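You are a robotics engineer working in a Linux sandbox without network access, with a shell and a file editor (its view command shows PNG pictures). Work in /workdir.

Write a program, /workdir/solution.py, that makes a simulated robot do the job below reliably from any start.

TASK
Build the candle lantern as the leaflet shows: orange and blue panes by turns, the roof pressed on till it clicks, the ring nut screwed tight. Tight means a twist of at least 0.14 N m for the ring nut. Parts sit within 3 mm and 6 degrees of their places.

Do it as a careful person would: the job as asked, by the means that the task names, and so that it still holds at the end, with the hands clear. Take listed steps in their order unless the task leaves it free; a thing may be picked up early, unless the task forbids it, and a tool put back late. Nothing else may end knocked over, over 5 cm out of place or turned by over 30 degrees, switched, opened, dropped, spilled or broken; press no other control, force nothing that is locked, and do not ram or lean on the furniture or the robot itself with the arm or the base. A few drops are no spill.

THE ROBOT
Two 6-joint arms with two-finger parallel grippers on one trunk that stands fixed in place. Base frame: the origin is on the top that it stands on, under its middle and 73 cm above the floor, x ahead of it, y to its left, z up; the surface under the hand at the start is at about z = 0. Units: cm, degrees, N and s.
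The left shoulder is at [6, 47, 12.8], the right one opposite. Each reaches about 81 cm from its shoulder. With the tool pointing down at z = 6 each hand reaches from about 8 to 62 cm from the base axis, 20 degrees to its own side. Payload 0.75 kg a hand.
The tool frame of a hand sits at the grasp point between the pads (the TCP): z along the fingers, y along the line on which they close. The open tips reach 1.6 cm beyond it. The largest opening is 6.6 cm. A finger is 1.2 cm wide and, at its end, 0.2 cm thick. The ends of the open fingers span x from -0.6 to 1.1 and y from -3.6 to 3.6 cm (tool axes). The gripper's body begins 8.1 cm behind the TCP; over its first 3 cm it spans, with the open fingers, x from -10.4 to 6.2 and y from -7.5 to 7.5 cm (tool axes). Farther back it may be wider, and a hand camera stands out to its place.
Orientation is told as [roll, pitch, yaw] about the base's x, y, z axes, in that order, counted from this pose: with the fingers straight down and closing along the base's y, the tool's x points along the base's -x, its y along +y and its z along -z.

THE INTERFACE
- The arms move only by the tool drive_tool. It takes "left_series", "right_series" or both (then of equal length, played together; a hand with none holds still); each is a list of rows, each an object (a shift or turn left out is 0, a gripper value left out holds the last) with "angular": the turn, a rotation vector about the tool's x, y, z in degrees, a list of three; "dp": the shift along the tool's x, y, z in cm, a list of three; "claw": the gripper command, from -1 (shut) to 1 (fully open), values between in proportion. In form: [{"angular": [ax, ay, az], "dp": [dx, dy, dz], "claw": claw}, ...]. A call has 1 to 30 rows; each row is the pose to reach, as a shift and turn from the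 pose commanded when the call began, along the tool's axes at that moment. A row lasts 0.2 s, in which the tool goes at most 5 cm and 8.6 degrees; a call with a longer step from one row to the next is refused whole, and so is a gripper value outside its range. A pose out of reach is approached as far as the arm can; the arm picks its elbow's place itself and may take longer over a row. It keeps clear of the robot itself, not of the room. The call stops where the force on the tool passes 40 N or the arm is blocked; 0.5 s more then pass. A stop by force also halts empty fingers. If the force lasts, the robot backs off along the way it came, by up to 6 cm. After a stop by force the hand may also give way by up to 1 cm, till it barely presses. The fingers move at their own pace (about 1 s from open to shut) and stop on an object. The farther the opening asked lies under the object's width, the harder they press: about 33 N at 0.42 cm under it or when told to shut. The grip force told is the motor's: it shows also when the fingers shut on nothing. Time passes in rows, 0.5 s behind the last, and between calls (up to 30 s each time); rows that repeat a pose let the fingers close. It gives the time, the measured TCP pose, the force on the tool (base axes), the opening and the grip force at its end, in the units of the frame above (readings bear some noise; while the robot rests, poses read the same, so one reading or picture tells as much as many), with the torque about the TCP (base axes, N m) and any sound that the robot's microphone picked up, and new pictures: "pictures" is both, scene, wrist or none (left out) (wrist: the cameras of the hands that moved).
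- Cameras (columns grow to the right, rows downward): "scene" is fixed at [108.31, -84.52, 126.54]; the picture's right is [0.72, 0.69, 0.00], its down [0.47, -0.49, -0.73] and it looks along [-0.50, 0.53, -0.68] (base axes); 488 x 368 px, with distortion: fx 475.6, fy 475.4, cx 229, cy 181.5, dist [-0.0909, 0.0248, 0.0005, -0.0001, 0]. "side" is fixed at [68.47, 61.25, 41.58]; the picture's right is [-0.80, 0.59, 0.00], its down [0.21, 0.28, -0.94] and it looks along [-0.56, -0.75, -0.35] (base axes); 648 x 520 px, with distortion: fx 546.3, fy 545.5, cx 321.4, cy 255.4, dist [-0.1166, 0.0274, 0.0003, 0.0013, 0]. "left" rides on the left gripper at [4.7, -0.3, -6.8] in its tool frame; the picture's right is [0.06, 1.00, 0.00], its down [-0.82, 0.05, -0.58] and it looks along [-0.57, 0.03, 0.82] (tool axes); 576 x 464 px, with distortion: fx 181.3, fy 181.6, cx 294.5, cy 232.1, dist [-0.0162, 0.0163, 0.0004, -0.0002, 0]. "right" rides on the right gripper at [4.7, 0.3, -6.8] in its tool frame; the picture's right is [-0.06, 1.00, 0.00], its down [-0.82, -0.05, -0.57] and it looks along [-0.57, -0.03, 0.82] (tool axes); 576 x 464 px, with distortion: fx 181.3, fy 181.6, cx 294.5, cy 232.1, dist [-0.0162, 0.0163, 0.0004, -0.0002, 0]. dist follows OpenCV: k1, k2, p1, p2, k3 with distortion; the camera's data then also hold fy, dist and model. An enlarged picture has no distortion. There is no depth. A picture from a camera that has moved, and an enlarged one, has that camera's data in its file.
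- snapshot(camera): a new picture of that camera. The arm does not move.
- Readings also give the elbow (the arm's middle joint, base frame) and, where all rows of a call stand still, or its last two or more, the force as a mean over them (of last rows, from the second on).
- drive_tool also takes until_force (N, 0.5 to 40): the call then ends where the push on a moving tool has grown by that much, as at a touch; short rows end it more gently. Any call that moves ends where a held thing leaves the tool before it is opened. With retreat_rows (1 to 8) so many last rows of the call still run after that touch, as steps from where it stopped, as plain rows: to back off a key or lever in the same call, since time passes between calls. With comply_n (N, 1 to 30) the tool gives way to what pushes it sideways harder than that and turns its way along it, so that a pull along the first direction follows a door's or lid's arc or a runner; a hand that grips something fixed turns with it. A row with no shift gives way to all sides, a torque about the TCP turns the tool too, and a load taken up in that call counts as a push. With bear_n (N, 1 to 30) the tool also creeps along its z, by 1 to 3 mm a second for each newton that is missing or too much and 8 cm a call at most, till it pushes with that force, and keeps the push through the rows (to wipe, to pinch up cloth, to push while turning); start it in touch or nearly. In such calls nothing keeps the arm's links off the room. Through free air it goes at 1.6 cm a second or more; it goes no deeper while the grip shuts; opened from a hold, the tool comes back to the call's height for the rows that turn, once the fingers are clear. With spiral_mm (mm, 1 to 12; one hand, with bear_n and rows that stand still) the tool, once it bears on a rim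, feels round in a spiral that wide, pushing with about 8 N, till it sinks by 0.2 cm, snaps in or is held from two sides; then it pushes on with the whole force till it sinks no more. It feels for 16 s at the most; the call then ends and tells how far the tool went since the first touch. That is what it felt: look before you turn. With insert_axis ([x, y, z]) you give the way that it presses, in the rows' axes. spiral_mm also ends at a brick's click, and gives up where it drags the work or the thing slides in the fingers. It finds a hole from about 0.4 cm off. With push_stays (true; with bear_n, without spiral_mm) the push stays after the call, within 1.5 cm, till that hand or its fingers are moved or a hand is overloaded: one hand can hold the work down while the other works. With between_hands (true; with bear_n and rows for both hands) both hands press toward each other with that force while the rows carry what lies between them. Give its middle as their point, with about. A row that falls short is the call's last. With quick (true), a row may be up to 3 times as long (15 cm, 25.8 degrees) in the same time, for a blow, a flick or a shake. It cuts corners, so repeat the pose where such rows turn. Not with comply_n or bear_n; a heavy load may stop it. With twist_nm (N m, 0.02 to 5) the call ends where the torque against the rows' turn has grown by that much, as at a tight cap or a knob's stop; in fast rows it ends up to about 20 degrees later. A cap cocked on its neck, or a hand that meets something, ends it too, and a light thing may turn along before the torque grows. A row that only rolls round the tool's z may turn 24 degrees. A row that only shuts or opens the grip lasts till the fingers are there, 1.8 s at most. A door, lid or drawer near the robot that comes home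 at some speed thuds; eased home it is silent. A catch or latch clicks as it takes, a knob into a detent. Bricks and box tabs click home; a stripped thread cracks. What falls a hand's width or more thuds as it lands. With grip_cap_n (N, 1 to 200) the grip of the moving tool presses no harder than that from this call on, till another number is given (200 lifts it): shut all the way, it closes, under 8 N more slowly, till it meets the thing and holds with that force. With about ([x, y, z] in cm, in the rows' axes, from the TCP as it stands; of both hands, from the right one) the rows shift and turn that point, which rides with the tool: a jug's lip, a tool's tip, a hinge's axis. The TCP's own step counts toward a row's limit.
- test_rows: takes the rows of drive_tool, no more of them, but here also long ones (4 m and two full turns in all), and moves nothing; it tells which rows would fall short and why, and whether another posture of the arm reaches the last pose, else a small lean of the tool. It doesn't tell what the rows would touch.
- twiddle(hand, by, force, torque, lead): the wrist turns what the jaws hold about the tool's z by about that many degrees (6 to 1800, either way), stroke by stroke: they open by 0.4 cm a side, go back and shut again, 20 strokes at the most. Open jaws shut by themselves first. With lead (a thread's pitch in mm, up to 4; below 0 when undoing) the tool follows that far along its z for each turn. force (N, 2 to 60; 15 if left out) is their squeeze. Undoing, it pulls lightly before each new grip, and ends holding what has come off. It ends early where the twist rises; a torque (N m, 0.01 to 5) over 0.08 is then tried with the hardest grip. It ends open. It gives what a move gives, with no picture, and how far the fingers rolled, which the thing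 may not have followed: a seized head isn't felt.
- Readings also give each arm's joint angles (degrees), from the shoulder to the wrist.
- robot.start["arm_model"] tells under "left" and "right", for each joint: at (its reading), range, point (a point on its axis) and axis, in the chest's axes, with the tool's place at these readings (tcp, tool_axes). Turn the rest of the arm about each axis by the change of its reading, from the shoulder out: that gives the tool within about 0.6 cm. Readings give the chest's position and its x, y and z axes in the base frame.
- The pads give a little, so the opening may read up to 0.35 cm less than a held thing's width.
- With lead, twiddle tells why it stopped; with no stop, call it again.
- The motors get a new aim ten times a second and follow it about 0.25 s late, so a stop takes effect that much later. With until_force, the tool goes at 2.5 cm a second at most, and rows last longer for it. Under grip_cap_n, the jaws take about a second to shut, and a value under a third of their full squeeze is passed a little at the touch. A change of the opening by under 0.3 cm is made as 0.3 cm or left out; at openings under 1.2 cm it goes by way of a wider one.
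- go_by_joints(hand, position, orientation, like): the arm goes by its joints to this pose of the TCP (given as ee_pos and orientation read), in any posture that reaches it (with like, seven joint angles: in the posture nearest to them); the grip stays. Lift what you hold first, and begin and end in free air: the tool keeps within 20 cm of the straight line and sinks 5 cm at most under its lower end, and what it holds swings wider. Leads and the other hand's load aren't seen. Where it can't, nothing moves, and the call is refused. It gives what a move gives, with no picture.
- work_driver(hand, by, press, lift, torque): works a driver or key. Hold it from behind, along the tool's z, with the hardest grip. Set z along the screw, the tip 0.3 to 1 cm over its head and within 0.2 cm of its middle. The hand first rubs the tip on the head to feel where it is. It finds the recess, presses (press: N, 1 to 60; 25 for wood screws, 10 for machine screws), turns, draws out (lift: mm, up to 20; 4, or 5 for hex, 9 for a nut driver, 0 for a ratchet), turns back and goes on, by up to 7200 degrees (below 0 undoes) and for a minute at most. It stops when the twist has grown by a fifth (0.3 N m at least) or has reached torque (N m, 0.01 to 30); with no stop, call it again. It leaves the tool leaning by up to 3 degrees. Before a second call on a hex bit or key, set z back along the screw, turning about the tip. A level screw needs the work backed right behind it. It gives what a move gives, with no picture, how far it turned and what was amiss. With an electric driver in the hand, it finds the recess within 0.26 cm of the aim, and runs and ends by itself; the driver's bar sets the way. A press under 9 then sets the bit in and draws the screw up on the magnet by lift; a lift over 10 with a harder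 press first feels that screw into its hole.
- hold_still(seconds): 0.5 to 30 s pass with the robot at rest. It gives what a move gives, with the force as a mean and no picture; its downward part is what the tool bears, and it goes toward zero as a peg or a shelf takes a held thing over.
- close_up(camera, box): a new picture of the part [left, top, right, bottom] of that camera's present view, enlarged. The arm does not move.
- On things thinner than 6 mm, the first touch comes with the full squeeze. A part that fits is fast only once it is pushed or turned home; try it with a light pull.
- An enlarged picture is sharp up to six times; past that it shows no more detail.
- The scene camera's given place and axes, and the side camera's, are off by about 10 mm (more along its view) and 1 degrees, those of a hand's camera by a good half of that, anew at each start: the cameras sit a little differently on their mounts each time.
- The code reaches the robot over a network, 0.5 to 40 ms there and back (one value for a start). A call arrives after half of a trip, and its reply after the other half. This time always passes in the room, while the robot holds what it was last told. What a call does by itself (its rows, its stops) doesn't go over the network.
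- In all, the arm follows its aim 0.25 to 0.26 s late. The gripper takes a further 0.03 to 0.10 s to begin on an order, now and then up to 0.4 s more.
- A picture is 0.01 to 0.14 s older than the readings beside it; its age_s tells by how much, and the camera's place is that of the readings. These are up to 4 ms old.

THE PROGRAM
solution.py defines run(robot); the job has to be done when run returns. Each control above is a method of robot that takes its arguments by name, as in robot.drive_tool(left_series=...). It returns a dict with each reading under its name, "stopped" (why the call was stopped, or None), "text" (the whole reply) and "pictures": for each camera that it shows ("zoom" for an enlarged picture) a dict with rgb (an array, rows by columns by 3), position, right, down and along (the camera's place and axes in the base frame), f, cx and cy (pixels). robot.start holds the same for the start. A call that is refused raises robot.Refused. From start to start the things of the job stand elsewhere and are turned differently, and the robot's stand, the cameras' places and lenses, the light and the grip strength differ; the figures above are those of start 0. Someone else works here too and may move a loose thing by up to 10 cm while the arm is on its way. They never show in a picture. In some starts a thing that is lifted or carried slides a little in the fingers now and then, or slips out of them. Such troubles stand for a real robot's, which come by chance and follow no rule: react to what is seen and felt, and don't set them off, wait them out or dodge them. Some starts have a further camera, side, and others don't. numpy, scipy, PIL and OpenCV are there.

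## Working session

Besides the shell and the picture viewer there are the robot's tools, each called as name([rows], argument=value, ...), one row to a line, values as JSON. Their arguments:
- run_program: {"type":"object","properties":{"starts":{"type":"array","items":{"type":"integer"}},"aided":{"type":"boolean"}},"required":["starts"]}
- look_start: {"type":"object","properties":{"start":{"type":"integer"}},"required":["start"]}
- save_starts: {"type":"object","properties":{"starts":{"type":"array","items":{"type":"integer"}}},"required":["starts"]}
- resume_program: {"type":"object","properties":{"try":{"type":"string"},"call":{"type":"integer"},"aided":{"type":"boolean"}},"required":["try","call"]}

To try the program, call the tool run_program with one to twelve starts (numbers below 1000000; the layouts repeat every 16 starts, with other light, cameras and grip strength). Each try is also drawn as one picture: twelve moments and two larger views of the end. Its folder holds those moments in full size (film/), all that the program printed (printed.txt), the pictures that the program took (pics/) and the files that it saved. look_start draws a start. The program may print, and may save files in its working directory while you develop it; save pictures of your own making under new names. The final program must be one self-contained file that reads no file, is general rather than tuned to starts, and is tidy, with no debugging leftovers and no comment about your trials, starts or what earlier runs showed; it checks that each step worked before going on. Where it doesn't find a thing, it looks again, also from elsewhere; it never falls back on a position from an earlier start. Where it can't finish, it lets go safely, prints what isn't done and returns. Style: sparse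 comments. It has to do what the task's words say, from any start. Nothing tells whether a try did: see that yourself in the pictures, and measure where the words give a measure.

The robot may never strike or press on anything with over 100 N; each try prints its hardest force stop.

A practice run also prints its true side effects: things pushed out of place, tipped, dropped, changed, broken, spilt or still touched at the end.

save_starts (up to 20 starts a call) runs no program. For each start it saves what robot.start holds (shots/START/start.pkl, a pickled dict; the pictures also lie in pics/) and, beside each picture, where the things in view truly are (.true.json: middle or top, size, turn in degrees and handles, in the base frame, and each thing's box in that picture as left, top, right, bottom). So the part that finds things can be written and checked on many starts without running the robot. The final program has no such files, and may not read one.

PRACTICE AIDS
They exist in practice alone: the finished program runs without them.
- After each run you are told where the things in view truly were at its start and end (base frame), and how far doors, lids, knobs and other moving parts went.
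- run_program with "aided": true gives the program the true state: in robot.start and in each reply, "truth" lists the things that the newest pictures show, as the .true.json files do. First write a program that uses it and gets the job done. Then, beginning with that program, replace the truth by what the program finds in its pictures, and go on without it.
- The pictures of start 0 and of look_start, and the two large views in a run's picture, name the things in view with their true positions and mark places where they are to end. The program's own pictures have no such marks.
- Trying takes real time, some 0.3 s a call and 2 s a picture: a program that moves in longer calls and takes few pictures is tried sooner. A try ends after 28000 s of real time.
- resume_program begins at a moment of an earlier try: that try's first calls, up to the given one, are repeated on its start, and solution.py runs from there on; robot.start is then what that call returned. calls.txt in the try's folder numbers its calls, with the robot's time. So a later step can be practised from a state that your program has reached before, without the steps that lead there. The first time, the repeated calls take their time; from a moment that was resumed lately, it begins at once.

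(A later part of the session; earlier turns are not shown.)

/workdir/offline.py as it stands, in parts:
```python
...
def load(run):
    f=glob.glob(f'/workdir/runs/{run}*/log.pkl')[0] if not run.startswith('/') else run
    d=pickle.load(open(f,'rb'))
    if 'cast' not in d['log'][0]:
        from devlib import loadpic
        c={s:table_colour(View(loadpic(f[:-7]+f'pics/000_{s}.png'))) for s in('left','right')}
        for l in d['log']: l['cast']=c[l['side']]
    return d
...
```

run_program(starts=[117,118,119,121,122,123], aided=true)

```text
start 117: the program ran to its end; ended at 1350 s after 862 calls; force stops 0; side effects: none; picture: runs/035_start117/film.png
truly, at the start (base frame, cm): lantern frame middle [14.6, 4.9, 5.8], turned 91.0 degrees; candle holder middle [18.0, -10.3, 2.6], turned 155.0 degrees; short candle middle [28.9, 5.9, 2.9], turned 14.0 degrees; orange pane middle [24.7, -30.6, 5.6], turned -146.0 degrees; orange pane middle [22.5, -27.3, 5.6], turned -146.0 degrees; orange pane middle [20.3, -24.0, 5.6], turned -146.0 degrees; blue pane middle [27.5, 24.8, 5.6], turned -170.0 degrees; blue pane middle [26.8, 28.7, 5.6], turned -170.0 degrees; blue pane middle [26.1, 32.6, 5.6], turned -170.0 degrees; lantern roof middle [-1.0, 21.0, 4.2], turned 90.0 degrees; ring nut middle [10.4, -8.1, 1.4], turned 115.0 degrees; pane holder middle [22.4, -27.2, 1.3], turned 124.0 degrees; pane holder middle [26.8, 28.6, 1.3], turned 100.0 degrees
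truly, at the end (base frame, cm): lantern frame middle [22.8, 1.0, 5.8], turned 91.0 degrees; candle holder middle [22.8, 1.0, 4.0], turned 177.0 degrees; short candle middle [22.8, 1.0, 7.7], turned -135.0 degrees; orange pane middle [20.0, 5.9, 6.4], turned 31.0 degrees; orange pane middle [20.0, -4.0, 6.4], turned -29.0 degrees; orange pane middle [28.6, 1.1, 6.4], turned -89.0 degrees; blue pane middle [25.9, -3.9, 6.4], turned 31.0 degrees; blue pane middle [25.5, 6.0, 6.4], turned 151.0 degrees; blue pane middle [17.1, 0.8, 6.4], turned -89.0 degrees; lantern roof middle [22.8, 1.0, 14.9], turned 91.0 degrees; ring nut middle [22.8, 1.0, 20.6], turned -102.0 degrees; pane holder middle [26.7, 28.7, 1.3], turned 99.0 degrees; pane holder middle [22.4, -27.1, 1.3], turned 124.0 degrees
DROP candle holder from [15.7 -2.6 24.4] -> [([18.3, -4.8, 1.6], [-0.2, 3.3], 93)] c85 v30
Trying again: slip.
   at c85 v30 [('r', [15.6, -2.6, 24.2], 0.0, 'candle holder')]
Trying again: the candle holder is not where it was.
   at c120 v35 [('r', [27.1, -14.9, 8.3], 3.86, None)]
DROP candle from [23.2  5.1 19.7] -> [([44.3, 15.3, 1.1], [-0.4, 2.6], 90)] c194 v49
Trying again: slip.
   at c194 v49 [('l', [23.1, 5.3, 19.8], 0.0, 'candle')]
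WICK v55 [-0.28  0.96  0.  ]
DROP orange pane from [ 26.2 -31.1  26.1] -> [([28.9, -39.3, 0.2], [0.0, 0.3], 90)] c293 v69
Trying again: slip.
   at c293 v69 [('r', [26.3, -31.0, 26.2], 0.0, 'orange pane')]
DROP blue pane from [24.7 31.7 22.2] -> [([33.7, 36.4, 1.6], [0.0, 3.1], 104)] c508 v110
Trying again: slip.
   at c508 v110 [('l', [24.7, 31.6, 22.3], 0.0, 'blue pane')]
RAKE True c524 [33.1 36.7  1.7] -> [27.  41.8  1.7] [([30.1, 39.6, 0.2], [0.0, 0.3], 90)]
Trying again: the blue pane is not where it was.
   at c535 v115 [('l', [31.2, 42.7, 7.9], 0.0, None)]
DROP ring nut from [ 8.5 -9.3 11.2] -> [([11.0, -7.7, 0.9], [-1.3, 3.2], 109)] c659 v137
Trying again: slip.
   at c659 v137 [('l', [30.4, 41.4, 26.1], 4.48, None), ('r', [8.5, -9.1, 11.6], 0.0, 'ring nut')]
The lantern is built.
survey c42 v16 | take_stock c70 v29 | ['blue pane 0.5 -0', 'blue pane 0.5 -0', 'blue pane 0.5 -0', 'rack 0.6 -0'] | holder c179 v48 | <thud c191> | candle c263 v66 | <thud c290> | orange c338 v80 | orange c367 v86 | orange c415 v95 | blue c463 v103 | blue c491 v109 | <thud c505> | blue c605 v128 | <snap c638> | roof c641 v135 | <thud c656> | ng nut c858 v149 cpu 61

start 118: the program ran to its end; ended at 1496 s after 942 calls; force stops 0; side effects: none; picture: runs/035_start118/film.png
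truly, at the start (base frame, cm): lantern frame middle [27.9, -11.5, 5.8], turned 171.0 degrees; candle holder middle [-8.2, -17.4, 2.6], turned -171.0 degrees; short candle middle [24.7, 2.0, 2.9], turned 125.0 degrees; orange pane middle [6.5, -29.6, 5.6], turned 173.0 degrees; orange pane middle [7.0, -25.6, 5.6], turned 173.0 degrees; orange pane middle [7.5, -21.6, 5.6], turned 173.0 degrees; blue pane middle [14.6, 17.3, 5.6], turned 148.0 degrees; blue pane middle [16.7, 20.7, 5.6], turned 148.0 degrees; blue pane middle [18.9, 24.1, 5.6], turned 148.0 degrees; lantern roof middle [-3.0, 14.8, 4.2], turned 92.0 degrees; ring nut middle [14.2, 3.3, 1.4], turned 147.0 degrees; pane holder middle [16.7, 20.6, 1.3], turned 58.0 degrees; pane holder middle [7.0, -25.5, 1.3], turned 83.0 degrees
truly, at the end (base frame, cm): lantern frame middle [28.7, 9.6, 5.8], turned 172.0 degrees; candle holder middle [28.7, 9.6, 4.0], turned -50.0 degrees; short candle middle [28.8, 9.6, 7.7], turned -118.0 degrees; orange pane middle [24.3, 13.1, 6.4], turned -128.0 degrees; orange pane middle [27.8, 3.9, 6.4], turned -8.0 degrees; orange pane middle [34.0, 11.7, 6.4], turned 112.0 degrees; blue pane middle [33.2, 6.1, 6.4], turned 52.0 degrees; blue pane middle [29.6, 15.2, 6.4], turned 172.0 degrees; blue pane middle [23.4, 7.5, 6.4], turned 112.0 degrees; lantern roof middle [28.7, 9.6, 14.9], turned 172.0 degrees; ring nut middle [28.7, 9.6, 20.6], turned 146.0 degrees; pane holder middle [16.7, 20.9, 1.3], turned 57.0 degrees; pane holder middle [7.0, -25.7, 1.3], turned 83.0 degrees
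DROP candle holder from [  3.4 -12.3  18.8] -> [([1.1, -10.1, 1.6], [-0.8, 3.9], 93)] c86 v29
Trying again: slip.
   at c86 v29 [('r', [3.6, -12.2, 18.8], 0.0, 'candle holder')]
Trying again: the left arm cannot reach.
   at c103 v33 [('l', [2.5, -11.2, 8.4], 5.4, None)]
DROP candle from [23.  -2.5 21.9] -> [([19.4, -0.2, 1.1], [-0.3, 2.5], 90)] c179 v46
Trying again: slip.
   at c179 v46 [('r', [23.0, -2.7, 22.7], 0.0, 'candle')]
WICK v52 [-0.8  0.6  0. ]
Trying again: the candle is not where it was.
   at c222 v54 [('l', [30.3, 12.1, 8.2], 2.91, None)]
WICK v59 [0.71 0.7  0.  ]
DROP orange pane from [ 16.4 -24.1  26.2] -> [([16.1, -12.2, 0.2], [0.0, 0.3], 90)] c315 v71
Trying again: slip.
   at c315 v71 [('r', [16.5, -23.9, 26.3], 0.0, 'orange pane')]
RAKE True c386 [ 16.1 -12.2   0.3] -> [  8.1 -12.2   0.3] [([9.8, -12.7, 0.2], [0.0, 0.3], 90)]
Trying again: the orange pane is not where it was.
   at c397 v86 [('r', [6.2, -15.0, 8.1], 0.0, None)]
DROP blue pane from [21.6 16.7 25.3] -> [([11.8, 13.7, 0.2], [0.0, 0.3], 90)] c557 v114
Trying again: slip.
   at c557 v114 [('l', [21.7, 16.5, 25.4], 0.0, 'blue pane')]
RAKE True c569 [12.  14.1  0.7] -> [8.  7.2 0.7] [([8.8, 7.6, 0.2], [0.0, 0.3], 90)]
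Trying again: the blue pane is not where it was.
   at c582 v117 [('l', [10.6, 4.0, 8.0], 0.0, None)]
DROP ring nut from [16.4  1.4 14.1] -> [([11.4, -5.7, 0.9], [-1.2, 3.1], 109)] c688 v137
Trying again: slip.
   at c688 v137 [('l', [31.3, 41.5, 26.3], 4.5, None), ('r', [16.5, 1.4, 14.6], 0.0, 'ring nut')]
Trying again: the ring nut is not down and tight.
   at c912 v149 [('l', [28.8, 10.0, 29.1], 1.23, None)]
The lantern is built.
survey c43 v16 | take_stock c69 v28 | ['blue pane 0.5 0', 'blue pane 0.5 0', 'rack 0.5 0'] | <thud c83> | holder c163 v45 | <thud c176> | candle c300 v70 | <thud c312> | orange c357 v80 | orange c386 v86 | orange c469 v99 | blue c510 v107 | blue c540 v113 | blue c638 v128 | <snap c668> | roof c671 v135 | <thud c685> | ng nut c938 v152 cpu 60

start 119: the program ran to its end; ended at 1245 s after 863 calls; force stops 0; side effects: none; picture: runs/035_start119/film.png
truly, at the start (base frame, cm): lantern frame middle [19.0, 0.2, 5.8], turned -83.0 degrees; candle holder middle [13.8, -20.1, 2.6], turned -16.0 degrees; short candle middle [31.1, 1.8, 2.9], turned -155.0 degrees; orange pane middle [27.1, -24.2, 5.6], turned -170.0 degrees; orange pane middle [26.4, -20.2, 5.6], turned -170.0 degrees; orange pane middle [25.7, -16.3, 5.6], turned -170.0 degrees; blue pane middle [15.7, 20.4, 5.6], turned 147.0 degrees; blue pane middle [17.9, 23.8, 5.6], turned 147.0 degrees; blue pane middle [20.1, 27.1, 5.6], turned 147.0 degrees; lantern roof middle [-1.3, 25.5, 4.2], turned 92.0 degrees; ring nut middle [5.6, -11.2, 1.4], turned 26.0 degrees; pane holder middle [26.4, -20.1, 1.3], turned 100.0 degrees; pane holder middle [17.8, 23.7, 1.3], turned 57.0 degrees
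truly, at the end (base frame, cm): lantern frame middle [18.6, -5.2, 5.8], turned -77.0 degrees; candle holder middle [18.6, -5.2, 4.0], turned 178.0 degrees; short candle middle [18.7, -5.2, 7.7], turned -104.0 degrees; orange pane middle [14.7, -1.0, 6.4], turned -137.0 degrees; orange pane middle [17.0, -10.6, 6.4], turned 163.0 degrees; orange pane middle [24.2, -3.9, 6.4], turned -77.0 degrees; blue pane middle [22.6, -9.4, 6.4], turned 43.0 degrees; blue pane middle [13.0, -6.4, 6.4], turned -77.0 degrees; blue pane middle [20.3, 0.3, 6.4], turned 163.0 degrees; lantern roof middle [18.6, -5.2, 14.9], turned 164.0 degrees; ring nut middle [6.1, -4.0, 2.5], turned 33.0 degrees; pane holder middle [26.4, -20.3, 1.3], turned 100.0 degrees; pane holder middle [17.9, 23.9, 1.3], turned 59.0 degrees
[16.8, -8.6, 21.3], 0.0, 'candle holder')]
Trying again: the candle holder is not where it was.
   at c129 v36 [('r', [14.8, -17.9, 8.6], 3.89, None)]
DROP candle from [27.4  7.2 24.2] -> [([27.7, 6.1, 2.9], [0.0, 5.8], 0)] c209 v50
Trying again: slip.
   at c209 v50 [('l', [27.3, 7.0, 24.4], 0.0, 'candle')]
DROP orange pane from [ 25.6 -19.2  27.4] -> [([31.7, -2.9, 0.2], [0.0, 0.3], 90)] c304 v71
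Trying again: slip.
   at c304 v71 [('l', [30.0, 40.9, 26.3], 2.9, None), ('r', [25.7, -19.0, 27.4], 0.0, 'orange pane')]
RAKE False c377 [31.5 -2.9  0.6] -> [31.5 -2.9  0.6] [([31.7, -2.9, 0.2], [0.0, 0.3], 90)]
DROP blue pane from [20.  13.3 23.8] -> [([13.1, 17.1, 1.5], [0.0, 3.0], 90)] c495 v106
Trying again: slip.
   at c495 v106 [('l', [20.0, 13.1, 23.9], 0.0, 'blue pane')]
RAKE True c536 [12.9 17.   1.7] -> [ 5.4 14.3  1.7] [([6.2, 14.5, 0.2], [0.0, 0.3], 90)]
Trying again: the blue pane is not where it was.
   at c550 v115 [('l', [2.2, 14.2, 8.0], 0.0, None)]
DROP ring nut from [ 9.3 -6.8 18.5] -> [([6.1, -4.0, 2.5], [0.0, 4.9], 0)] c678 v137
Trying again: slip.
   at c678 v137 [('l', [30.0, 40.9, 26.3], 4.49, None), ('r', [9.3, -6.5, 19.0], 0.0, 'ring nut')]
Trying again: no room to grasp the ring nut.
   at c711 v142 [('l', [19.2, -0.7, 21.3], 5.91, None), ('r', [31.0, -40.5, 26.4], 2.34, None)]
Trying again: no room to grasp the ring nut.
   at c737 v146 [('l', [30.1, 40.9, 26.2], 5.91, None), ('r', [19.1, -1.9, 21.4], 2.28, None)]
Trying again: no room to grasp the ring nut.
   at c761 v150 [('l', [29.9, 41.0, 26.2], 5.91, None), ('r', [19.2, -2.7, 21.6], 2.28, None)]
Trying again: no room to grasp the ring nut.
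   at c786 v154 [('l', [30.0, 41.0, 26.4], 5.91, None), ('r', [18.8, -3.7, 21.3], 2.28, None)]
Trying again: no room to grasp the ring nut.
   at c811 v158 [('l', [29.9, 41.0, 26.4], 5.91, None), ('r', [18.9, -4.9, 21.8], 2.31, None)]
Trying again: no room to grasp the ring nut.
   at c835 v162 [('l', [29.9, 41.0, 26.5], 5.91, None), ('r', [18.8, -6.1, 21.4], 2.31, None)]
Trying again: no room to grasp the ring nut.
FAILED no room to grasp the ring nut c859 v166
Giving up: no room to grasp the ring nut. Not done: the ring nut.
survey c44 v16 | take_stock c72 v29 | ['roof 0.5 -1'] | <thud c85> | holder c193 v49 | <thud c206> | candle c274 v68 | <thud c301> | orange c348 v80 | orange c377 v86 | orange c439 v97 | blue c480 v105 | <thud c492> | blue c536 v115 | blue c624 v128 | <snap c658> | roof c661 v135 | <thud c675> | ng nut c859 v166 cpu 65

start 121: the program ran to its end; ended at 1365 s after 897 calls; force stops 0; side effects: none; picture: runs/035_start121/film.png
truly, at the start (base frame, cm): lantern frame middle [27.5, -6.3, 5.8], turned 75.0 degrees; candle holder middle [-4.6, -17.8, 2.6], turned -134.0 degrees; short candle middle [31.2, 9.2, 2.9], turned -54.0 degrees; orange pane middle [23.4, -28.9, 5.6], turned -155.0 degrees; orange pane middle [21.7, -25.3, 5.6], turned -155.0 degrees; orange pane middle [20.0, -21.6, 5.6], turned -155.0 degrees; blue pane middle [16.4, 16.1, 5.6], turned -161.0 degrees; blue pane middle [15.0, 19.8, 5.6], turned -161.0 degrees; blue pane middle [13.7, 23.6, 5.6], turned -161.0 degrees; lantern roof middle [-0.3, 15.1, 4.2], turned 85.0 degrees; ring nut middle [2.0, -17.2, 1.4], turned -104.0 degrees; pane holder middle [21.7, -25.2, 1.3], turned 115.0 degrees; pane holder middle [15.1, 19.7, 1.3],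 turned 109.0 degrees
truly, at the end (base frame, cm): lantern frame middle [19.5, 4.9, 5.8], turned 71.0 degrees; candle holder middle [19.5, 5.0, 4.0], turned 10.0 degrees; short candle middle [19.5, 5.0, 7.7], turned -74.0 degrees; orange pane middle [15.1, 1.2, 6.4], turned -49.0 degrees; orange pane middle [18.4, 10.5, 6.4], turned -169.0 degrees; orange pane middle [24.9, 3.1, 6.4], turned -109.0 degrees; blue pane middle [20.6, -0.6, 6.4], turned 11.0 degrees; blue pane middle [23.8, 8.7, 6.4], turned -49.0 degrees; blue pane middle [14.1, 6.8, 6.4], turned -109.0 degrees; lantern roof middle [19.5, 4.9, 14.9], turned 70.0 degrees; ring nut middle [19.5, 4.9, 20.6], turned -110.0 degrees; pane holder middle [21.8, -24.6, 1.3], turned 115.0 degrees; pane holder middle [15.0, 20.1, 1.3], turned 111.0 degrees
DROP candle holder from [ -1.1 -20.2  20.5] -> [([1.5, -24.9, 1.6], [-0.2, 3.4], 93)] c88 v32
Trying again: slip.
   at c88 v32 [('r', [-1.1, -20.0, 20.7], 0.0, 'candle holder')]
DROP candle from [26.5  3.7 20.6] -> [([22.2, 14.1, 1.1], [-0.4, 2.6], 90)] c183 v49
Trying again: slip.
   at c183 v49 [('l', [26.5, 3.6, 20.4], 0.0, 'candle')]
WICK v55 [-0.99 -0.12  0.  ]
DROP orange pane from [ 23.  -23.4  25.8] -> [] c305 v73
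Trying again: slip.
   at c305 v73 [('r', [23.0, -23.3, 25.9], 0.0, 'orange pane')]
Trying again: the orange pane is not where it was.
   at c352 v83 [('r', [24.1, -22.6, 16.9], 2.09, None)]
Trying again: the fingers missed the orange pane.
   at c383 v88 [('r', [26.9, -29.6, 1.6], 5.33, None)]
Trying again: the fingers missed the orange pane.
   at c413 v91 [('r', [27.3, -29.3, 1.6], 5.36, None)]
Trying again: the fingers missed the orange pane.
   at c443 v94 [('r', [27.6, -29.5, 1.6], 5.36, None)]
Trying again: the fingers missed the orange pane.
   at c473 v97 [('r', [27.4, -29.1, 1.5], 5.33, None)]
DROP blue pane from [16.3 16.1 19.7] -> [] c564 v111
Trying again: slip.
   at c564 v111 [('l', [16.4, 16.1, 20.0], 0.0, 'blue pane'), ('r', [31.2, -41.6, 26.0], 2.02, None)]
DROP ring nut from [  5.8 -13.4  10.7] -> [([10.9, -18.1, 1.4], [-0.1, 2.8], 90)] c712 v140
Trying again: slip.
   at c712 v140 [('l', [30.9, 40.5, 26.4], 4.46, None), ('r', [5.9, -13.1, 11.1], 0.0, 'ring nut')]
The lantern is built.
survey c40 v16 | take_stock c73 v31 | ['candle 0.5 0', 'orange pane 0.5 0', 'orange pane 0.5 0', 'orange pane 0.5 0', 'rack 0.5 0'] | <thud c85> | holder c168 v48 | <thud c180> | candle c260 v66 | orange c289 v72 | <thud c302> | orange c348 v82 | orange c536 v108 | blue c605 v119 | blue c634 v125 | blue c663 v131 | <snap c692> | roof c695 v138 | ng nut c893 v152 cpu 60

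start 122: the program ran to its end; ended at 1299 s after 822 calls; force stops 0; side effects: none; picture: runs/035_start122/film.png
truly, at the start (base frame, cm): lantern frame middle [15.8, -3.4, 5.8], turned 98.0 degrees; candle holder middle [-1.0, -27.0, 2.6], turned -162.0 degrees; short candle middle [23.5, 9.3, 2.9], turned 22.0 degrees; orange pane middle [26.0, -25.7, 5.6], turned -180.0 degrees; orange pane middle [26.0, -21.7, 5.6], turned -180.0 degrees; orange pane middle [26.0, -17.7, 5.6], turned -180.0 degrees; blue pane middle [23.3, 19.8, 5.6], turned -157.0 degrees; blue pane middle [21.7, 23.4, 5.6], turned -157.0 degrees; blue pane middle [20.1, 27.1, 5.6], turned -157.0 degrees; lantern roof middle [4.5, 18.2, 4.2], turned 89.0 degrees; ring nut middle [10.3, -18.8, 1.4], turned -89.0 degrees; pane holder middle [26.0, -21.6, 1.3], turned 90.0 degrees; pane holder middle [21.7, 23.3, 1.3], turned 113.0 degrees
truly, at the end (base frame, cm): lantern frame middle [19.1, 4.6, 5.8], turned 95.0 degrees; candle holder middle [19.1, 4.6, 4.0], turned -142.0 degrees; short candle middle [19.1, 4.7, 7.7], turned -79.0 degrees; orange pane middle [16.8, -0.6, 6.4], turned -25.0 degrees; orange pane middle [24.8, 5.1, 6.4], turned -85.0 degrees; orange pane middle [15.9, 9.3, 6.4], turned -145.0 degrees; blue pane middle [22.4, -0.1, 6.4], turned 35.0 degrees; blue pane middle [21.5, 9.8, 6.4], turned 155.0 degrees; blue pane middle [13.4, 4.1, 6.4], turned 95.0 degrees; lantern roof middle [19.1, 4.6, 14.9], turned 95.0 degrees; ring nut middle [19.1, 4.6, 20.6], turned 65.0 degrees; pane holder middle [26.0, -21.8, 1.3], turned 91.0 degrees; pane holder middle [21.7, 23.4, 1.3], turned 112.0 degrees
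DROP candle holder from [ -0.9 -26.1  10.9] -> [([3.1, -22.5, 1.6], [-0.7, 3.8], 93)] c88 v30
Trying again: slip.
   at c88 v30 [('r', [-0.8, -25.8, 11.2], 0.0, 'candle holder')]
DROP candle from [22.6  3.6 23.1] -> [([24.8, 8.3, 1.1], [-0.4, 2.6], 90)] c176 v47
Trying again: slip.
   at c176 v47 [('l', [22.5, 3.5, 23.1], 0.0, 'candle')]
WICK v53 [0.37 0.93 0.  ]
Trying again: the candle is not where it was.
   at c218 v55 [('l', [33.2, 26.9, 8.6], 2.94, None)]
WICK v60 [0.72 0.69 0.  ]
DROP orange pane from [ 25.7 -17.8  24.9] -> [([18.9, -14.1, 1.6], [0.0, 3.2], 107)] c362 v84
Trying again: slip.
   at c362 v84 [('r', [25.7, -17.8, 25.0], 0.0, 'orange pane')]
RAKE False c378 [ 18.7 -14.4   1.8] -> [ 18.7 -14.4   1.8] [([18.9, -14.1, 1.6], [0.0, 3.2], 107)]
DROP blue pane from [19.6 27.  21. ] -> [] c530 v115
Trying again: slip.
   at c530 v115 [('l', [19.6, 27.0, 21.3], 0.0, 'blue pane')]
DROP ring nut from [18.5 -4.8 16.1] -> [([14.5, -10.7, 0.9], [-1.2, 3.1], 109)] c622 v132
Trying again: slip.
   at c622 v132 [('l', [30.5, 41.2, 26.1], 4.48, None), ('r', [18.5, -4.7, 16.2], 0.0, 'ring nut')]
The lantern is built.
survey c50 v20 | take_stock c72 v29 | ['frame 8.8 2', 'blue pane 0.6 0', 'blue pane 0.5 0', 'blue pane 0.5 0', 'rack 0.5 0'] | holder c161 v46 | <thud c173> | candle c288 v71 | orange c317 v77 | orange c347 v83 | <thud c359> | orange c438 v100 | blue c486 v108 | blue c517 v114 | blue c572 v123 | <snap c601> | roof c604 v130 | <thud c619> | ng nut c818 v144 cpu 58

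start 123: the program ran to its end; ended at 1173 s after 750 calls; force stops 0; side effects: none; picture: runs/035_start123/film.png
truly, at the start (base frame, cm): lantern frame middle [23.1, -1.7, 5.8], turned -147.0 degrees; candle holder middle [4.6, -27.5, 2.6], turned -85.0 degrees; short candle middle [16.6, 16.1, 2.9], turned 80.0 degrees; orange pane middle [18.0, -34.0, 5.6], turned -148.0 degrees; orange pane middle [15.9, -30.6, 5.6], turned -148.0 degrees; orange pane middle [13.7, -27.2, 5.6], turned -148.0 degrees; blue pane middle [15.9, 25.2, 5.6], turned 165.0 degrees; blue pane middle [16.9, 29.1, 5.6], turned 165.0 degrees; blue pane middle [17.9, 32.9, 5.6], turned 165.0 degrees; lantern roof middle [0.2, 18.5, 4.2], turned 86.0 degrees; ring nut middle [8.9, -18.4, 1.4], turned 6.0 degrees; pane holder middle [16.8, 28.9, 1.3], turned 75.0 degrees; pane holder middle [15.8, -30.5, 1.3], turned 122.0 degrees
truly, at the end (base frame, cm): lantern frame middle [19.4, 2.6, 5.8], turned -147.0 degrees; candle holder middle [19.5, 2.6, 4.0], turned -37.0 degrees; short candle middle [19.5, 2.6, 7.7], turned 75.0 degrees; orange pane middle [16.8, -2.6, 6.4], turned -27.0 degrees; orange pane middle [16.3, 7.4, 6.4], turned -147.0 degrees; orange pane middle [25.1, 2.8, 6.4], turned -87.0 degrees; blue pane middle [22.5, -2.3, 6.4], turned 33.0 degrees; blue pane middle [22.0, 7.6, 6.4], turned 153.0 degrees; blue pane middle [13.7, 2.2, 6.4], turned 93.0 degrees; lantern roof middle [19.4, 2.6, 14.9], turned 93.0 degrees; ring nut middle [19.4, 2.6, 20.6], turned -101.0 degrees; pane holder middle [16.8, 29.4, 1.3], turned 74.0 degrees; pane holder middle [15.8, -30.5, 1.3], turned 122.0 degrees
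DROP candle holder from [ 13.7 -10.7  23.1] -> [([12.1, -10.0, 2.6], [0.0, 5.2], 0)] c81 v30
Trying again: slip.
   at c81 v30 [('r', [13.7, -10.7, 23.1], 0.0, 'candle holder')]
DROP candle from [18.8  9.5 24.1] -> [([19.5, 9.4, 2.9], [0.0, 5.8], 0)] c140 v42
Trying again: slip.
   at c140 v42 [('l', [18.8, 9.4, 24.1], 0.0, 'candle'), ('r', [31.1, -41.2, 26.1], 3.57, None)]
DROP orange pane from [ 17.4 -25.1  25.5] -> [([24.6, -18.6, 0.2], [0.0, 0.3], 90)] c248 v62
Trying again: slip.
   at c248 v62 [('r', [17.4, -25.0, 25.7], 0.0, 'orange pane')]
DROP blue pane from [18.7 28.8 25.2] -> [([29.8, 25.9, 0.2], [0.0, 0.3], 90)] c427 v95
Trying again: slip.
   at c427 v95 [('l', [18.8, 28.7, 25.3], 0.0, 'blue pane')]
DROP ring nut from [  9.1 -15.8  11.4] -> [([7.3, -7.5, 1.4], [-0.6, 3.3], 90)] c553 v118
Trying again: slip.
   at c553 v118 [('l', [30.5, 41.1, 26.0], 4.48, None), ('r', [9.1, -15.6, 11.4], 0.0, 'ring nut')]
The lantern is built.
survey c39 v16 | take_stock c66 v29 | [] | <thud c78> | holder c124 v41 | <thud c137> | candle c189 v53 | orange c232 v61 | <thud c245> | orange c289 v71 | orange c337 v80 | blue c382 v88 | blue c412 v94 | <thud c424> | blue c501 v109 | <snap c533> | roof c536 v116 | ng nut c746 v130 cpu 55
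```

```bash
cd /workdir
python3 - <<'E'
import pickle,numpy as np
np.set_printoptions(suppress=True,precision=2,linewidth=200)
d=pickle.load(open('runs/035_start118/log.pkl','rb'))
for s in d['stat']:
    if s['ev']=='seen' or s['name']=='ring nut': print({k:(v.round(2) if hasattr(v,'round') else v) for k,v in s.items() if k in('ev','off','opening','call','ok')})
E
cat tmp/arm.py; python3 tmp/arm.py 035_start118 880 938 | cut -c1-170
```

```text
{'ev': 'shut', 'opening': 2.55, 'call': 679}
{'ev': 'shut', 'opening': 2.55, 'call': 714}
{'ev': 'shut', 'opening': 0.39, 'call': 729}
{'ev': 'measure', 'ok': True, 'off': array([-0.74,  0.  ,  1.92, -1.58,  8.3 ,  0.37]), 'call': 739}
{'ev': 'dip', 'off': array([-0.02, -0.03,  0.5 ,  0.18, -1.15, -0.09])}
{'ev': 'measure', 'ok': True, 'off': array([-0.01,  0.08,  0.76,  2.82, -4.06, -0.52]), 'call': 751}
{'ev': 'shut', 'opening': 0.36, 'call': 767}
{'ev': 'shut', 'opening': 0.21, 'call': 778}
{'ev': 'shut', 'opening': 0.24, 'call': 788}
{'ev': 'shut', 'opening': 0.36, 'call': 798}
{'ev': 'shut', 'opening': 0.21, 'call': 810}
{'ev': 'shut', 'opening': 0.24, 'call': 819}
{'ev': 'shut', 'opening': 0.24, 'call': 829}
{'ev': 'shut', 'opening': 0.24, 'call': 838}
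{'ev': 'shut', 'opening': 0.21, 'call': 848}
{'ev': 'shut', 'opening': 0.24, 'call': 856}
{'ev': 'shut', 'opening': 0.21, 'call': 868}
{'ev': 'shut', 'opening': 0.36, 'call': 877}
{'ev': 'shut', 'opening': 0.39, 'call': 891}
{'ev': 'seen', 'off': array([ 0.01, -0.14,  0.37, -1.01, -0.34,  3.75])}
{'ev': 'shut', 'opening': 0.42, 'call': 927}
{'ev': 'seen', 'off': array([ 0.03,  0.04, -0.12, -2.1 , -2.88,  3.25])}
import sys; sys.path.insert(0,'/workdir')
from offline import *
d=load(sys.argv[1]); a,z=int(sys.argv[2]),int(sys.argv[3]); idx=int(sys.argv[4]) if len(sys.argv)>4 else None
ev=[]
for side,aim,q,F,Tq,held,call,_ in d['arm']:
    if a<=call<=z:
        off,_,_,base=d['cal'][side]; T=base@Kinematics((6,47*(1 if side=='left' else -1),12.8)).forward(q+off)
        ev.append((call,'%s tcp %s lag %s F %s'%(side[0],T[:3,3].round(2),(aim-q).round(1),F)))
for i,l in enumerate(d['log']):
    if a<=l['call']<=z and idx is not None and idx in l['things']:
        Fr=l['things'].get(0,l['things'].get(14)); R=inv(Fr)@l['things'][idx]
        ev.append((l['call'],'v%d rel %s tilt %s frame %s'%(i,R[:3,3].round(2),np.degrees(R[:2,2]).round(1),Fr[:3,3].round(2))))
for c,s in sorted(ev): print(c,s)
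880 l tcp [28.78  9.86 23.03] lag [-0.  -1.1 -0.3 -0.1  0.1  0.9] F [ 2.3 -3.1  0.1]
881 l tcp [28.78  9.86 23.05] lag [-0.  -1.1 -0.3 -0.1  0.   0.9] F [ 2.1 -3.2  0.6]
883 l tcp [28.79  9.9  23.43] lag [ 0.  -0.9 -0.2 -0.1  0.   0.9] F [-0.7 -0.7 -2.4]
884 l tcp [28.91  9.84 23.52] lag [ 0.1  0.5 -0.1 -0.  -0.3  0.8] F [-2.   2.2 -0.6]
885 l tcp [28.95  9.79 23.5 ] lag [-0.   0.6  0.4  0.   0.1  0.8] F [ 0.6 -0.3  1.1]
886 l tcp [28.96  9.78 23.32] lag [-0.   0.5  0.7  0.  -0.2  1. ] F [-0.5 -1.   0.6]
887 l tcp [29.    9.77 23.13] lag [-0.  -1.4  1.  -0.  -0.7  1.1] F [ 2.3 -4.   2. ]
888 l tcp [29.01  9.83 22.95] lag [-0.1 -1.2  0.8  0.  -0.6  0.9] F [ 2.9 -4.7  1.9]
889 l tcp [29.    9.83 22.96] lag [-0.2 -1.2 -0.4  0.   0.1  0.9] F [ 0.5 -0.2 -1.3]
890 l tcp [28.92  9.8  23.14] lag [ 0.1 -1.1 -0.3  0.   0.   0.7] F [ 0.9 -2.3 -3.1]
891 l tcp [28.92  9.8  23.14] lag [ 0.1 -1.1 -0.3  0.   0.   0.7] F [ 1.2 -1.9 -2.8]
892 l tcp [28.92  9.79 23.13] lag [ 0.  -0.2  0.2 -0.  -0.4  0.7] F [ 1.3 -0.1  7. ]
893 l tcp [28.92  9.79 23.13] lag [ 0.  -0.2  0.1 -0.1 -0.3  1.1] F [-0.1 -1.   0.6]
894 l tcp [28.91  9.78 23.13] lag [ 0.1 -0.2  0.2 -0.1 -0.4  1.4] F [-0.8 -0.7  1. ]
895 l tcp [28.91  9.77 23.13] lag [ 0.  -0.2  0.1 -0.  -0.2  1.7] F [-0.2 -1.  -0.2]
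896 l tcp [28.91  9.76 23.13] lag [ 0.1 -0.2  0.1 -0.1 -0.2  1.8] F [ 0.  -0.6  0.2]
897 l tcp [28.91  9.76 23.13] lag [ 0.1 -0.2  0.2 -0.  -0.3  2. ] F [-1.6  1.5 -0.2]
898 l tcp [28.91  9.76 23.13] lag [ 0.1 -0.2  0.1 -0.1 -0.2  2.2] F [-1.4  0.9 -0.4]
899 l tcp [28.91  9.76 23.13] lag [ 0.1 -0.2  0.2 -0.  -0.4  1.9] F [-1.6 -0.1  0.6]
900 l tcp [28.91  9.76 23.13] lag [ 0.  -0.2  0.1  0.  -0.2  2.1] F [-1.   0.6 -0.1]
901 l tcp [28.91  9.75 23.13] lag [ 0.1 -0.2  0.1 -0.  -0.2  2.3] F [ 0.1 -0.5  3.9]
902 l tcp [28.91  9.75 23.13] lag [ 0.  -0.2  0.2  0.  -0.3  2.3] F [ 0.3 -1.5  4.2]
903 l tcp [28.91  9.75 23.13] lag [ 0.  -0.2  0.2 -0.  -0.3  1.9] F [-0.6 -1.2  3. ]
904 l tcp [28.91  9.75 23.13] lag [ 0.  -0.1  0.1  0.1 -0.2  2.2] F [-1.5  0.  -0.1]
905 l tcp [28.91  9.75 23.13] lag [ 0.  -0.2  0.2  0.1 -0.3  2. ] F [-1.7 -0.4  0. ]
906 l tcp [28.91  9.75 23.13] lag [ 0.  -0.2  0.1  0.1 -0.2  2.4] F [-0.5  0.6 -0.6]
907 l tcp [28.91  9.75 23.13] lag [ 0.  -0.1  0.1  0.1 -0.2  2.3] F [-1.   0.8 -1.2]
908 l tcp [28.9   9.75 23.13] lag [ 0.  -0.2  0.1  0.1 -0.2  2.5] F [-0.5  0.4 -0.4]
909 l tcp [28.94  9.73 23.26] lag [-0.  -1.3  0.  -0.  -0.2  0.6] F [ 0.4 -1.6 -0.5]
910 l tcp [28.95  9.73 23.3 ] lag [-0.  -1.4  0.1 -0.  -0.3  0.6] F [ 1.3 -1.1 -0.2]
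911 l tcp [28.82  9.98 29.1 ] lag [-0.   0.9 -1.  -0.   0.5  1. ] F [-3.3  4.6 -3.9]
915 r tcp [ 30.89 -40.43  26.21] lag [-0.6 -1.4  0.   0.3  0.3 -0.3] F [3.  1.3 1. ]
916 l tcp [28.81 10.01 29.14] lag [-0.  -1.3 -0.3  0.  -0.1 -0. ] F [ 0.7 -0.1  0.3]
917 l tcp [28.8  10.01 29.15] lag [ 0.  -1.3 -0.2  0.  -0.1  0. ] F [ 0.  -0.4  0.2]
918 l tcp [21.62 22.06 34.48] lag [ 0.4 -1.4 -0.2 -0.1  0.4  0.4] F [ 2.1 -3.1  3.5]
920 l tcp [21.57 22.11 34.48] lag [ 0.  -0.9 -0.4  0.  -0.1  0. ] F [ 0.8 -0.2  1.1]
921 l tcp [21.56 22.11 34.48] lag [ 0.  -0.9 -0.4  0.  -0.1  0. ] F [ 1.4 -0.8  1.6]
922 l tcp [29.05  9.66 29.86] lag [ 0.  -0.8  0.1 -0.  -0.6 -0.3] F [-3.1  5.4 -4.1]
924 l tcp [28.71 10.07 26.15] lag [-0.1 -1.9 -0.3  0.  -0.1  0.1] F [ 3.7 -5.4  2.6]
925 l tcp [28.75  9.87 23.39] lag [-0.  -2.2  0.3 -0.  -0.3 -0. ] F [ 3.3 -4.5  2.2]
926 l tcp [28.73  9.87 23.4 ] lag [ 0.  -1.3 -0.3 -0.  -0.1  0. ] F [-1.8  0.4 -4.4]
927 l tcp [28.73  9.87 23.4 ] lag [ 0.  -1.3 -0.3 -0.  -0.1  0. ] F [-0.7  1.1 -4.2]
928 l tcp [28.72  9.87 23.39] lag [0. 0. 0. 0. 0. 0.] F [-0.5  0.5  0.8]
929 l tcp [28.72  9.87 23.39] lag [ 0.  -0.3  0.3 -0.  -0.5  0.4] F [ 1.3 -0.4  6.6]
930 l tcp [28.71  9.88 23.39] lag [ 0.   0.1  0.4 -0.  -0.4  0.5] F [-0.8 -1.   9.8]
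931 l tcp [28.71  9.88 23.39] lag [ 0.   0.2  0.2 -0.1 -0.2  1.1] F [0.  0.  8.2]
932 l tcp [28.71  9.87 23.39] lag [-0.   0.2  0.2  0.  -0.2  1.6] F [-1.2 -0.1  2. ]
933 l tcp [28.71  9.87 23.39] lag [ 0.   0.3  0.2  0.  -0.2  2. ] F [ 0.2 -0.6  4.7]
934 l tcp [28.77  9.89 23.64] lag [-0.  -0.9 -0.3 -0.1  0.2 -0.1] F [ 1.3 -4.3  0.8]
935 l tcp [28.76  9.89 23.65] lag [-0.  -0.9 -0.3 -0.1  0.2 -0.2] F [ 2.1 -4.1  0.7]
936 l tcp [28.58 10.19 29.53] lag [ 0.   1.1 -1.  -0.   0.4  0.1] F [-2.8  4.8 -2.9]
937 r tcp [ 31.37 -10.06  23.32] lag [ 0.2 -1.1 -0.4  0.  -0.3 -0.1] F [-2.9 -3.7 -2. ]
```

```bash
cd /workdir && cat src/a_geom.py src/b_kin.py && sed -n 1,150p src/c_vision.py
```

```text
"""Build the candle lantern: holder, candle, orange panes, blue panes, roof, ring nut.

Lengths are in cm, angles in degrees, poses are 4x4 matrices.
"""
from collections import namedtuple
from contextlib import suppress
from functools import cached_property, lru_cache
from itertools import product

import cv2
import numpy as np
from scipy.spatial import ConvexHull
from scipy.spatial.transform import Rotation

X, Y, Z = np.eye(3)
norm = np.linalg.norm


def turn(axis, angle):
    return cv2.Rodrigues(np.asarray(axis, float) * np.radians(angle))[0]


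def pose(p=(0, 0, 0), R=None):
    T = np.eye(4)
    T[:3, 3] = p
    if R is not None:
        T[:3, :3] = R
    return T


def spin(axis, angle):
    return pose(R=turn(axis, angle))


def flat(x, y, yaw=0.0, z=0.0):
    return pose((x, y, z), turn(Z, yaw))


def inv(T):
    return pose(-T[:3, :3].T @ T[:3, 3], T[:3, :3].T)


def apply(T, points):
    return np.asarray(points, float) @ T[:3, :3].T + T[:3, 3]


def rotvec(R):
    return Rotation.from_matrix(R[:3, :3]).as_rotvec(degrees=True)


def screw(d):
    return pose(d[:3], turn(d[3:], 1.0))


def unscrew(T):
    return np.r_[T[:3, 3], rotvec(T)]


def adjoint(T):
    """Takes a small shift and turn in T's own axes to the axes that T is given in."""
    R = T[:3, :3]
    return np.block([[R, np.radians(np.cross(T[:3, 3], R.T).T)], [np.zeros((3, 3)), R]])


def heading(v):
    return np.degrees(np.arctan2(v[1], v[0]))


def toward(angle):
    return np.array([np.cos(np.radians(angle)), np.sin(np.radians(angle)), 0.0])


def wrap(angle, period=360.0):
    return (angle + period / 2) % period - period / 2


def angle_between(a, b):
    return np.degrees(np.arctan2(norm(np.cross(a, b)), np.dot(a, b)))


def align(a, b):
    """The smallest rotation that takes direction a to direction b."""
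    axis = np.cross(a, b)
    return turn(axis / max(norm(axis), 1e-12), angle_between(a, b))


# ---------------------------------------------------------------- arm kinematics

DOWN = np.diag([-1.0, 1.0, -1.0])
UPPER_ARM, FOREARM, HAND = 30.594, 30.0, 19.97
UPPER_ARM_LEAN = 11.31
JOINT_RANGE = np.array([[-175, 175], [-104, 70], [2, 178], [-175, 175], [-105, 126], [-175, 175]], float)
TOOL_IN_WRIST = np.array([[0.0, 0.0, 1.0], [0.0, 1.0, 0.0], [-1.0, 0.0, 0.0]])


def down(yaw):
    return turn(Z, yaw) @ DOWN


class Kinematics:
    """Joints: waist, shoulder, elbow, forearm roll, wrist pitch, wrist roll."""

    def __init__(self, shoulder):
        self.shoulder = np.asarray(shoulder, float)

    def chain(self, q):
        """Tool pose, with a point and the direction of each joint axis."""
        R1 = turn(Z, q[0])
        elbow = self.shoulder + R1 @ turn(Y, q[1] + UPPER_ARM_LEAN) @ Z * UPPER_ARM
        R3 = R1 @ turn(Y, q[1] + q[2] - 90)
        wrist = elbow + R3 @ X * FOREARM
        R4 = R3 @ turn(X, q[3])
        R6 = R4 @ turn(Y, q[4]) @ turn(X, q[5])
        points = np.array([self.shoulder, self.shoulder, elbow, wrist, wrist, wrist])
        axes = np.array([Z, R1[:, 1], R1[:, 1], R3[:, 0], R4[:, 1], R6[:, 0]])
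        return pose(wrist + R6[:, 0] * HAND, R6 @ TOOL_IN_WRIST), points, axes

    def forward(self, q):
        return self.chain(q)[0]

    def inverse(self, T):
        """Joint angles with the elbow up and the wrist bent down, or None."""
        v = T[:3, 3] - HAND * T[:3, 2] - self.shoulder
        reach = norm(v)
        cosine = (reach ** 2 - UPPER_ARM ** 2 - FOREARM ** 2) / (2 * UPPER_ARM * FOREARM)
        if abs(cosine) >= 1:
            return None
        bend = np.arccos(cosine)
        lean = np.arctan2(norm(v[:2]), v[2]) - np.arctan2(FOREARM * np.sin(bend), UPPER_ARM + FOREARM * cosine)
        q = [heading(v), np.degrees(lean) - UPPER_ARM_LEAN, np.degrees(bend) + UPPER_ARM_LEAN]
        M = (turn(Z, q[0]) @ turn(Y, q[1] + q[2] - 90)).T @ T[:3, :3] @ TOOL_IN_WRIST.T
        wrist = np.arctan2(M[1, 0], -M[2, 0]), np.arccos(np.clip(M[0, 0], -1, 1)), np.arctan2(M[0, 1], M[0, 2])
        return np.r_[q, np.degrees(wrist)]


# ---------------------------------------------------------------- pictures and outline fitting

def ramp(value, middle, width):
    return np.clip((value - middle) / (2 * width) + 0.5, 0, 1)


Fit = namedtuple('Fit', 'pose information share count')


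class View:
    """An undistorted picture with its log colour ratios, counted from the table's colour (`cast`)."""

    def __init__(self, picture, cast=(0.0, 0.0)):
        rgb = np.asarray(picture['rgb'])
        self.f, self.centre = picture['f'], np.array([picture['cx'], picture['cy']])
        self.height, self.width = rgb.shape[:2]
        if picture.get('dist') is not None:
            K = np.array([[self.f, 0, self.centre[0]], [0, self.f, self.centre[1]], [0, 0, 1]])
            raw = K.copy()
            raw[1, 1] = picture.get('fy', self.f)
            maps = cv2.initUndistortRectifyMap(raw, np.array(picture['dist'], float), None, K,
                                               (self.width, self.height), cv2.CV_32FC1)
            rgb = cv2.remap(rgb, *maps, cv2.INTER_LINEAR, borderMode=cv2.BORDER_REPLICATE)
        axes = np.array([picture['right'], picture['down'], picture['along']], float).T
        self.read = pose(picture['position'], Rotation.from_matrix(axes).as_matrix())
        self.rgb, self.colours = rgb, {}
        log = np.log(cv2.GaussianBlur(rgb.astype(np.float32), (0, 0), 0.7) + 12)
        self.light = log[..., 1]
        self.red = log[..., 0] - self.light - np.float32(cast[0])
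        self.blue = log[..., 2] - self.light + 0.13 * (self.light - 5) - np.float32(cast[1])

    def project(self, points):
        points = np.asarray(points, float)
        return self.centre + self.f * points[..., :2] / np.maximum(points[..., 2:], 0.3)

    def rays(self, pixels):
        xy = (np.asarray(pixels, float) - self.centre) / self.f
        return np.concatenate([xy, np.ones_like(xy[..., :1])], -1)

    def inside(self, pixels, margin=1):
        return ((pixels >= margin) & (pixels < [self.width - 1 - margin, self.height - 1 - margin])).all(-1)

    def colour(self, name):
        """How surely each pixel has this colour, from 0 to 1. Wax in the shade is no more than 'pale'."""
        if name not in self.colours:
            red, blue, light = self.red, self.blue, self.light
            warm = red + 0.28 * np.minimum(blue, 0)
            self.colours[name] = {
                'green': lambda: ramp(-red, 0.27, 0.14) * ramp(-blue, -0.36, 0.1),
                'orange': lambda: np.maximum(ramp(warm + 0.2 * np.clip(blue, 0, 0.2), 0.11, 0.08), ramp(red, 0.3, 0.06)),
                'blue': lambda: ramp(blue, 0.3, 0.2),
                'brass': lambda: ramp(-blue, 0.24, 0.16) * ramp(-warm, -0.15, 0.06),
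                'wax': lambda: ramp(blue - red, 0.12, 0.06) * ramp(light, 4.7, 0.15) * self.colour('pale'),
                'pale': lambda: ramp(-np.abs(red + 0.04), -0.24, 0.06) * ramp(-np.abs(blue + 0.03), -0.37, 0.08) * ramp(light, 4.15, 0.2),
            }[name]()
        return self.colours[name]

    def streak(self, points):
        """How much darker the picture is along a row of points than on either side of it."""
        aside = np.cross(points[0], points[1])
        lines = self.project(points + np.linspace(-0.28, 0.28, 9)[:, None, None] * aside / norm(aside))
        light = np.median(sample(self.light, lines), axis=1)
        return np.clip(min(light[0], light[-1]) - light[3:6].min(), 0, 0.3)


def sample(image, pixels):
    pixels = np.asarray(pixels, np.float32)
    return cv2.remap(image, pixels[..., 0], pixels[..., 1], cv2.INTER_LINEAR, borderMode=cv2.BORDER_REPLICATE)


def table_colour(view):
    spots = np.stack(np.meshgrid(np.arange(10, 38), np.arange(-40, 40), 0), -1).reshape(-1, 3)
    pixels = view.project(apply(inv(view.read), spots))
    pixels = pixels[view.inside(pixels) & (pixels[:, 1] < 0.45 * view.height)][None]
    red, blue = sample(view.red, pixels), sample(view.blue, pixels)
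    wood = (np.abs(red - 0.13) < 0.15) & (np.abs(blue + 0.2) < 0.15)
    return (np.median(red[wood]), np.median(blue[wood])) if wood.sum() > 50 else (0.13, -0.2)


class Solid:
    """A union of convex pieces, each given by its corners."""

    def __init__(self, pieces):
        self.pieces = [np.asarray(piece, float) for piece in pieces]
        self.points = np.vstack(self.pieces)
        self.starts = np.cumsum([0] + [len(piece) for piece in self.pieces])
        self.middle = (self.points.min(0) + self.points.max(0)) / 2
        self.radius = norm(self.points - self.middle, axis=1).max()

    @cached_property
    def hulls(self):
        return [ConvexHull(piece) for piece in self.pieces]

    @cached_property
    def planes(self):
        planes = [np.unique(hull.equations.round(4), axis=0) for hull in self.hulls]
        return np.vstack(planes), np.cumsum([0] + [len(p) for p in planes[:-1]])

    @cached_property
    def skin(self):
        """Points spread over the surface, about 1.3 cm apart."""
        points = []
        for hull in self.hulls:
            for a, b, c in hull.points[hull.simplices]:
                n = int(max(norm(a - b), norm(b - c), norm(c - a)) / 0.9) + 1
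                i, j = np.triu_indices(n + 1)
                points.append(a + np.outer(i / n, b - a) + np.outer((n - j) / n, c - a))
        points = np.vstack([self.points] + points)
        return points[np.unique(np.round(points / 1.3), axis=0, return_index=True)[1]]

    def distance(self, points):
        """Lower bound on each point's distance from the solid; negative inside."""
        planes, starts = self.planes
        return np.maximum.reduceat(points @ planes[:, :3].T + planes[:, 3], starts, axis=1).min(1)

    def hides(self, eye, points):
        """Which of the points lie behind the solid as seen from `eye`."""
        planes, starts = self.planes
        first, last = planes[:, :3] @ eye + planes[:, 3], points @ planes[:, :3].T + planes[:, 3]
        crossing = first / np.where(first == last, 1e-9, first - last)
        enter = np.where(first > 0, np.where(last < first, crossing, 2), 0)
        leave = np.where((first <= 0) & (last > 0), crossing, 1)
        return (np.maximum.reduceat(enter, starts, axis=1) < np.minimum.reduceat(leave, starts, axis=1)).any(1)

    def outlines(self, view, T):
        points = apply(T, self.points)
        pixels = np.clip(view.project(points), -2e4, 2e4)
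        loops = [a + cv2.convexHull(pixels[a:b].astype(np.float32), returnPoints=False)[:, 0]
                 for a, b in zip(self.starts, self.starts[1:]) if points[a:b, 2].max() > 0.3]
        return points, pixels, loops

    def mask(self, view, T, outlines=None):
        _, pixels, loops = outlines or self.outlines(view, T)
        mask = np.zeros((view.height, view.width), np.uint8)
        for loop in loops:
            cv2.fillConvexPoly(mask, np.round(pixels[loop] * 16).astype(np.int32), 1, cv2.LINE_8, 4)
        return mask

    def contour(self, view, T, spacing=5.0):
        """Points on the silhouette (in the solid's axes), their pixels and outward normals, and the mask."""
        outlines = points, pixels, loops = self.outlines(view, T)
        mask = self.mask(view, T, outlines).astype(np.float32)
        if not loops:
            return np.zeros((0, 3)), np.zeros((0, 2)), np.zeros((0, 2)), mask
        a, b = np.concatenate(loops), np.concatenate([np.roll(loop, -1) for loop in loops])
        along = pixels[b] - pixels[a]
        length = np.maximum(norm(along, axis=1), 1e-6)
        ends = np.cumsum(np.minimum(length, 1000))
```

```bash
cd /workdir && cat src/[a-z]_*.py > tmp/all.py && python3 - <<'E'
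import ast,re,collections
s=open('tmp/all.py').read(); t=ast.parse(s)
names=set()
for n in ast.walk(t):
    if isinstance(n,(ast.FunctionDef,ast.ClassDef)): names.add(n.name)
    if isinstance(n,ast.Name) and isinstance(n.ctx,ast.Store): names.add(n.id)
    if isinstance(n,ast.Attribute) and isinstance(n.ctx,ast.Store): names.add(n.attr)
    if isinstance(n,ast.arg): names.add(n.arg)
    if isinstance(n,ast.alias): names.add(n.asname or n.name)
print([n for n in names if len(re.findall(r'\b'+n+r'\b',s))<2])
for f in ast.walk(t):
    if isinstance(f,ast.FunctionDef):
        st={n.id for n in ast.walk(f) if isinstance(n,ast.Name) and isinstance(n.ctx,ast.Store)}|{a.arg for a in f.args.args}
        ld={n.id for n in ast.walk(f) if isinstance(n,ast.Name) and isinstance(n.ctx,ast.Load)}
        u=st-ld-{'_','self'}
        if u: print(f.name,u)
print(collections.Counter(len(l)//10*10 for l in s.split('\n') if len(l)>=120), len(s.split('\n')))
E
```

```text
['run']
Counter({120: 20, 130: 4}) 1986
```

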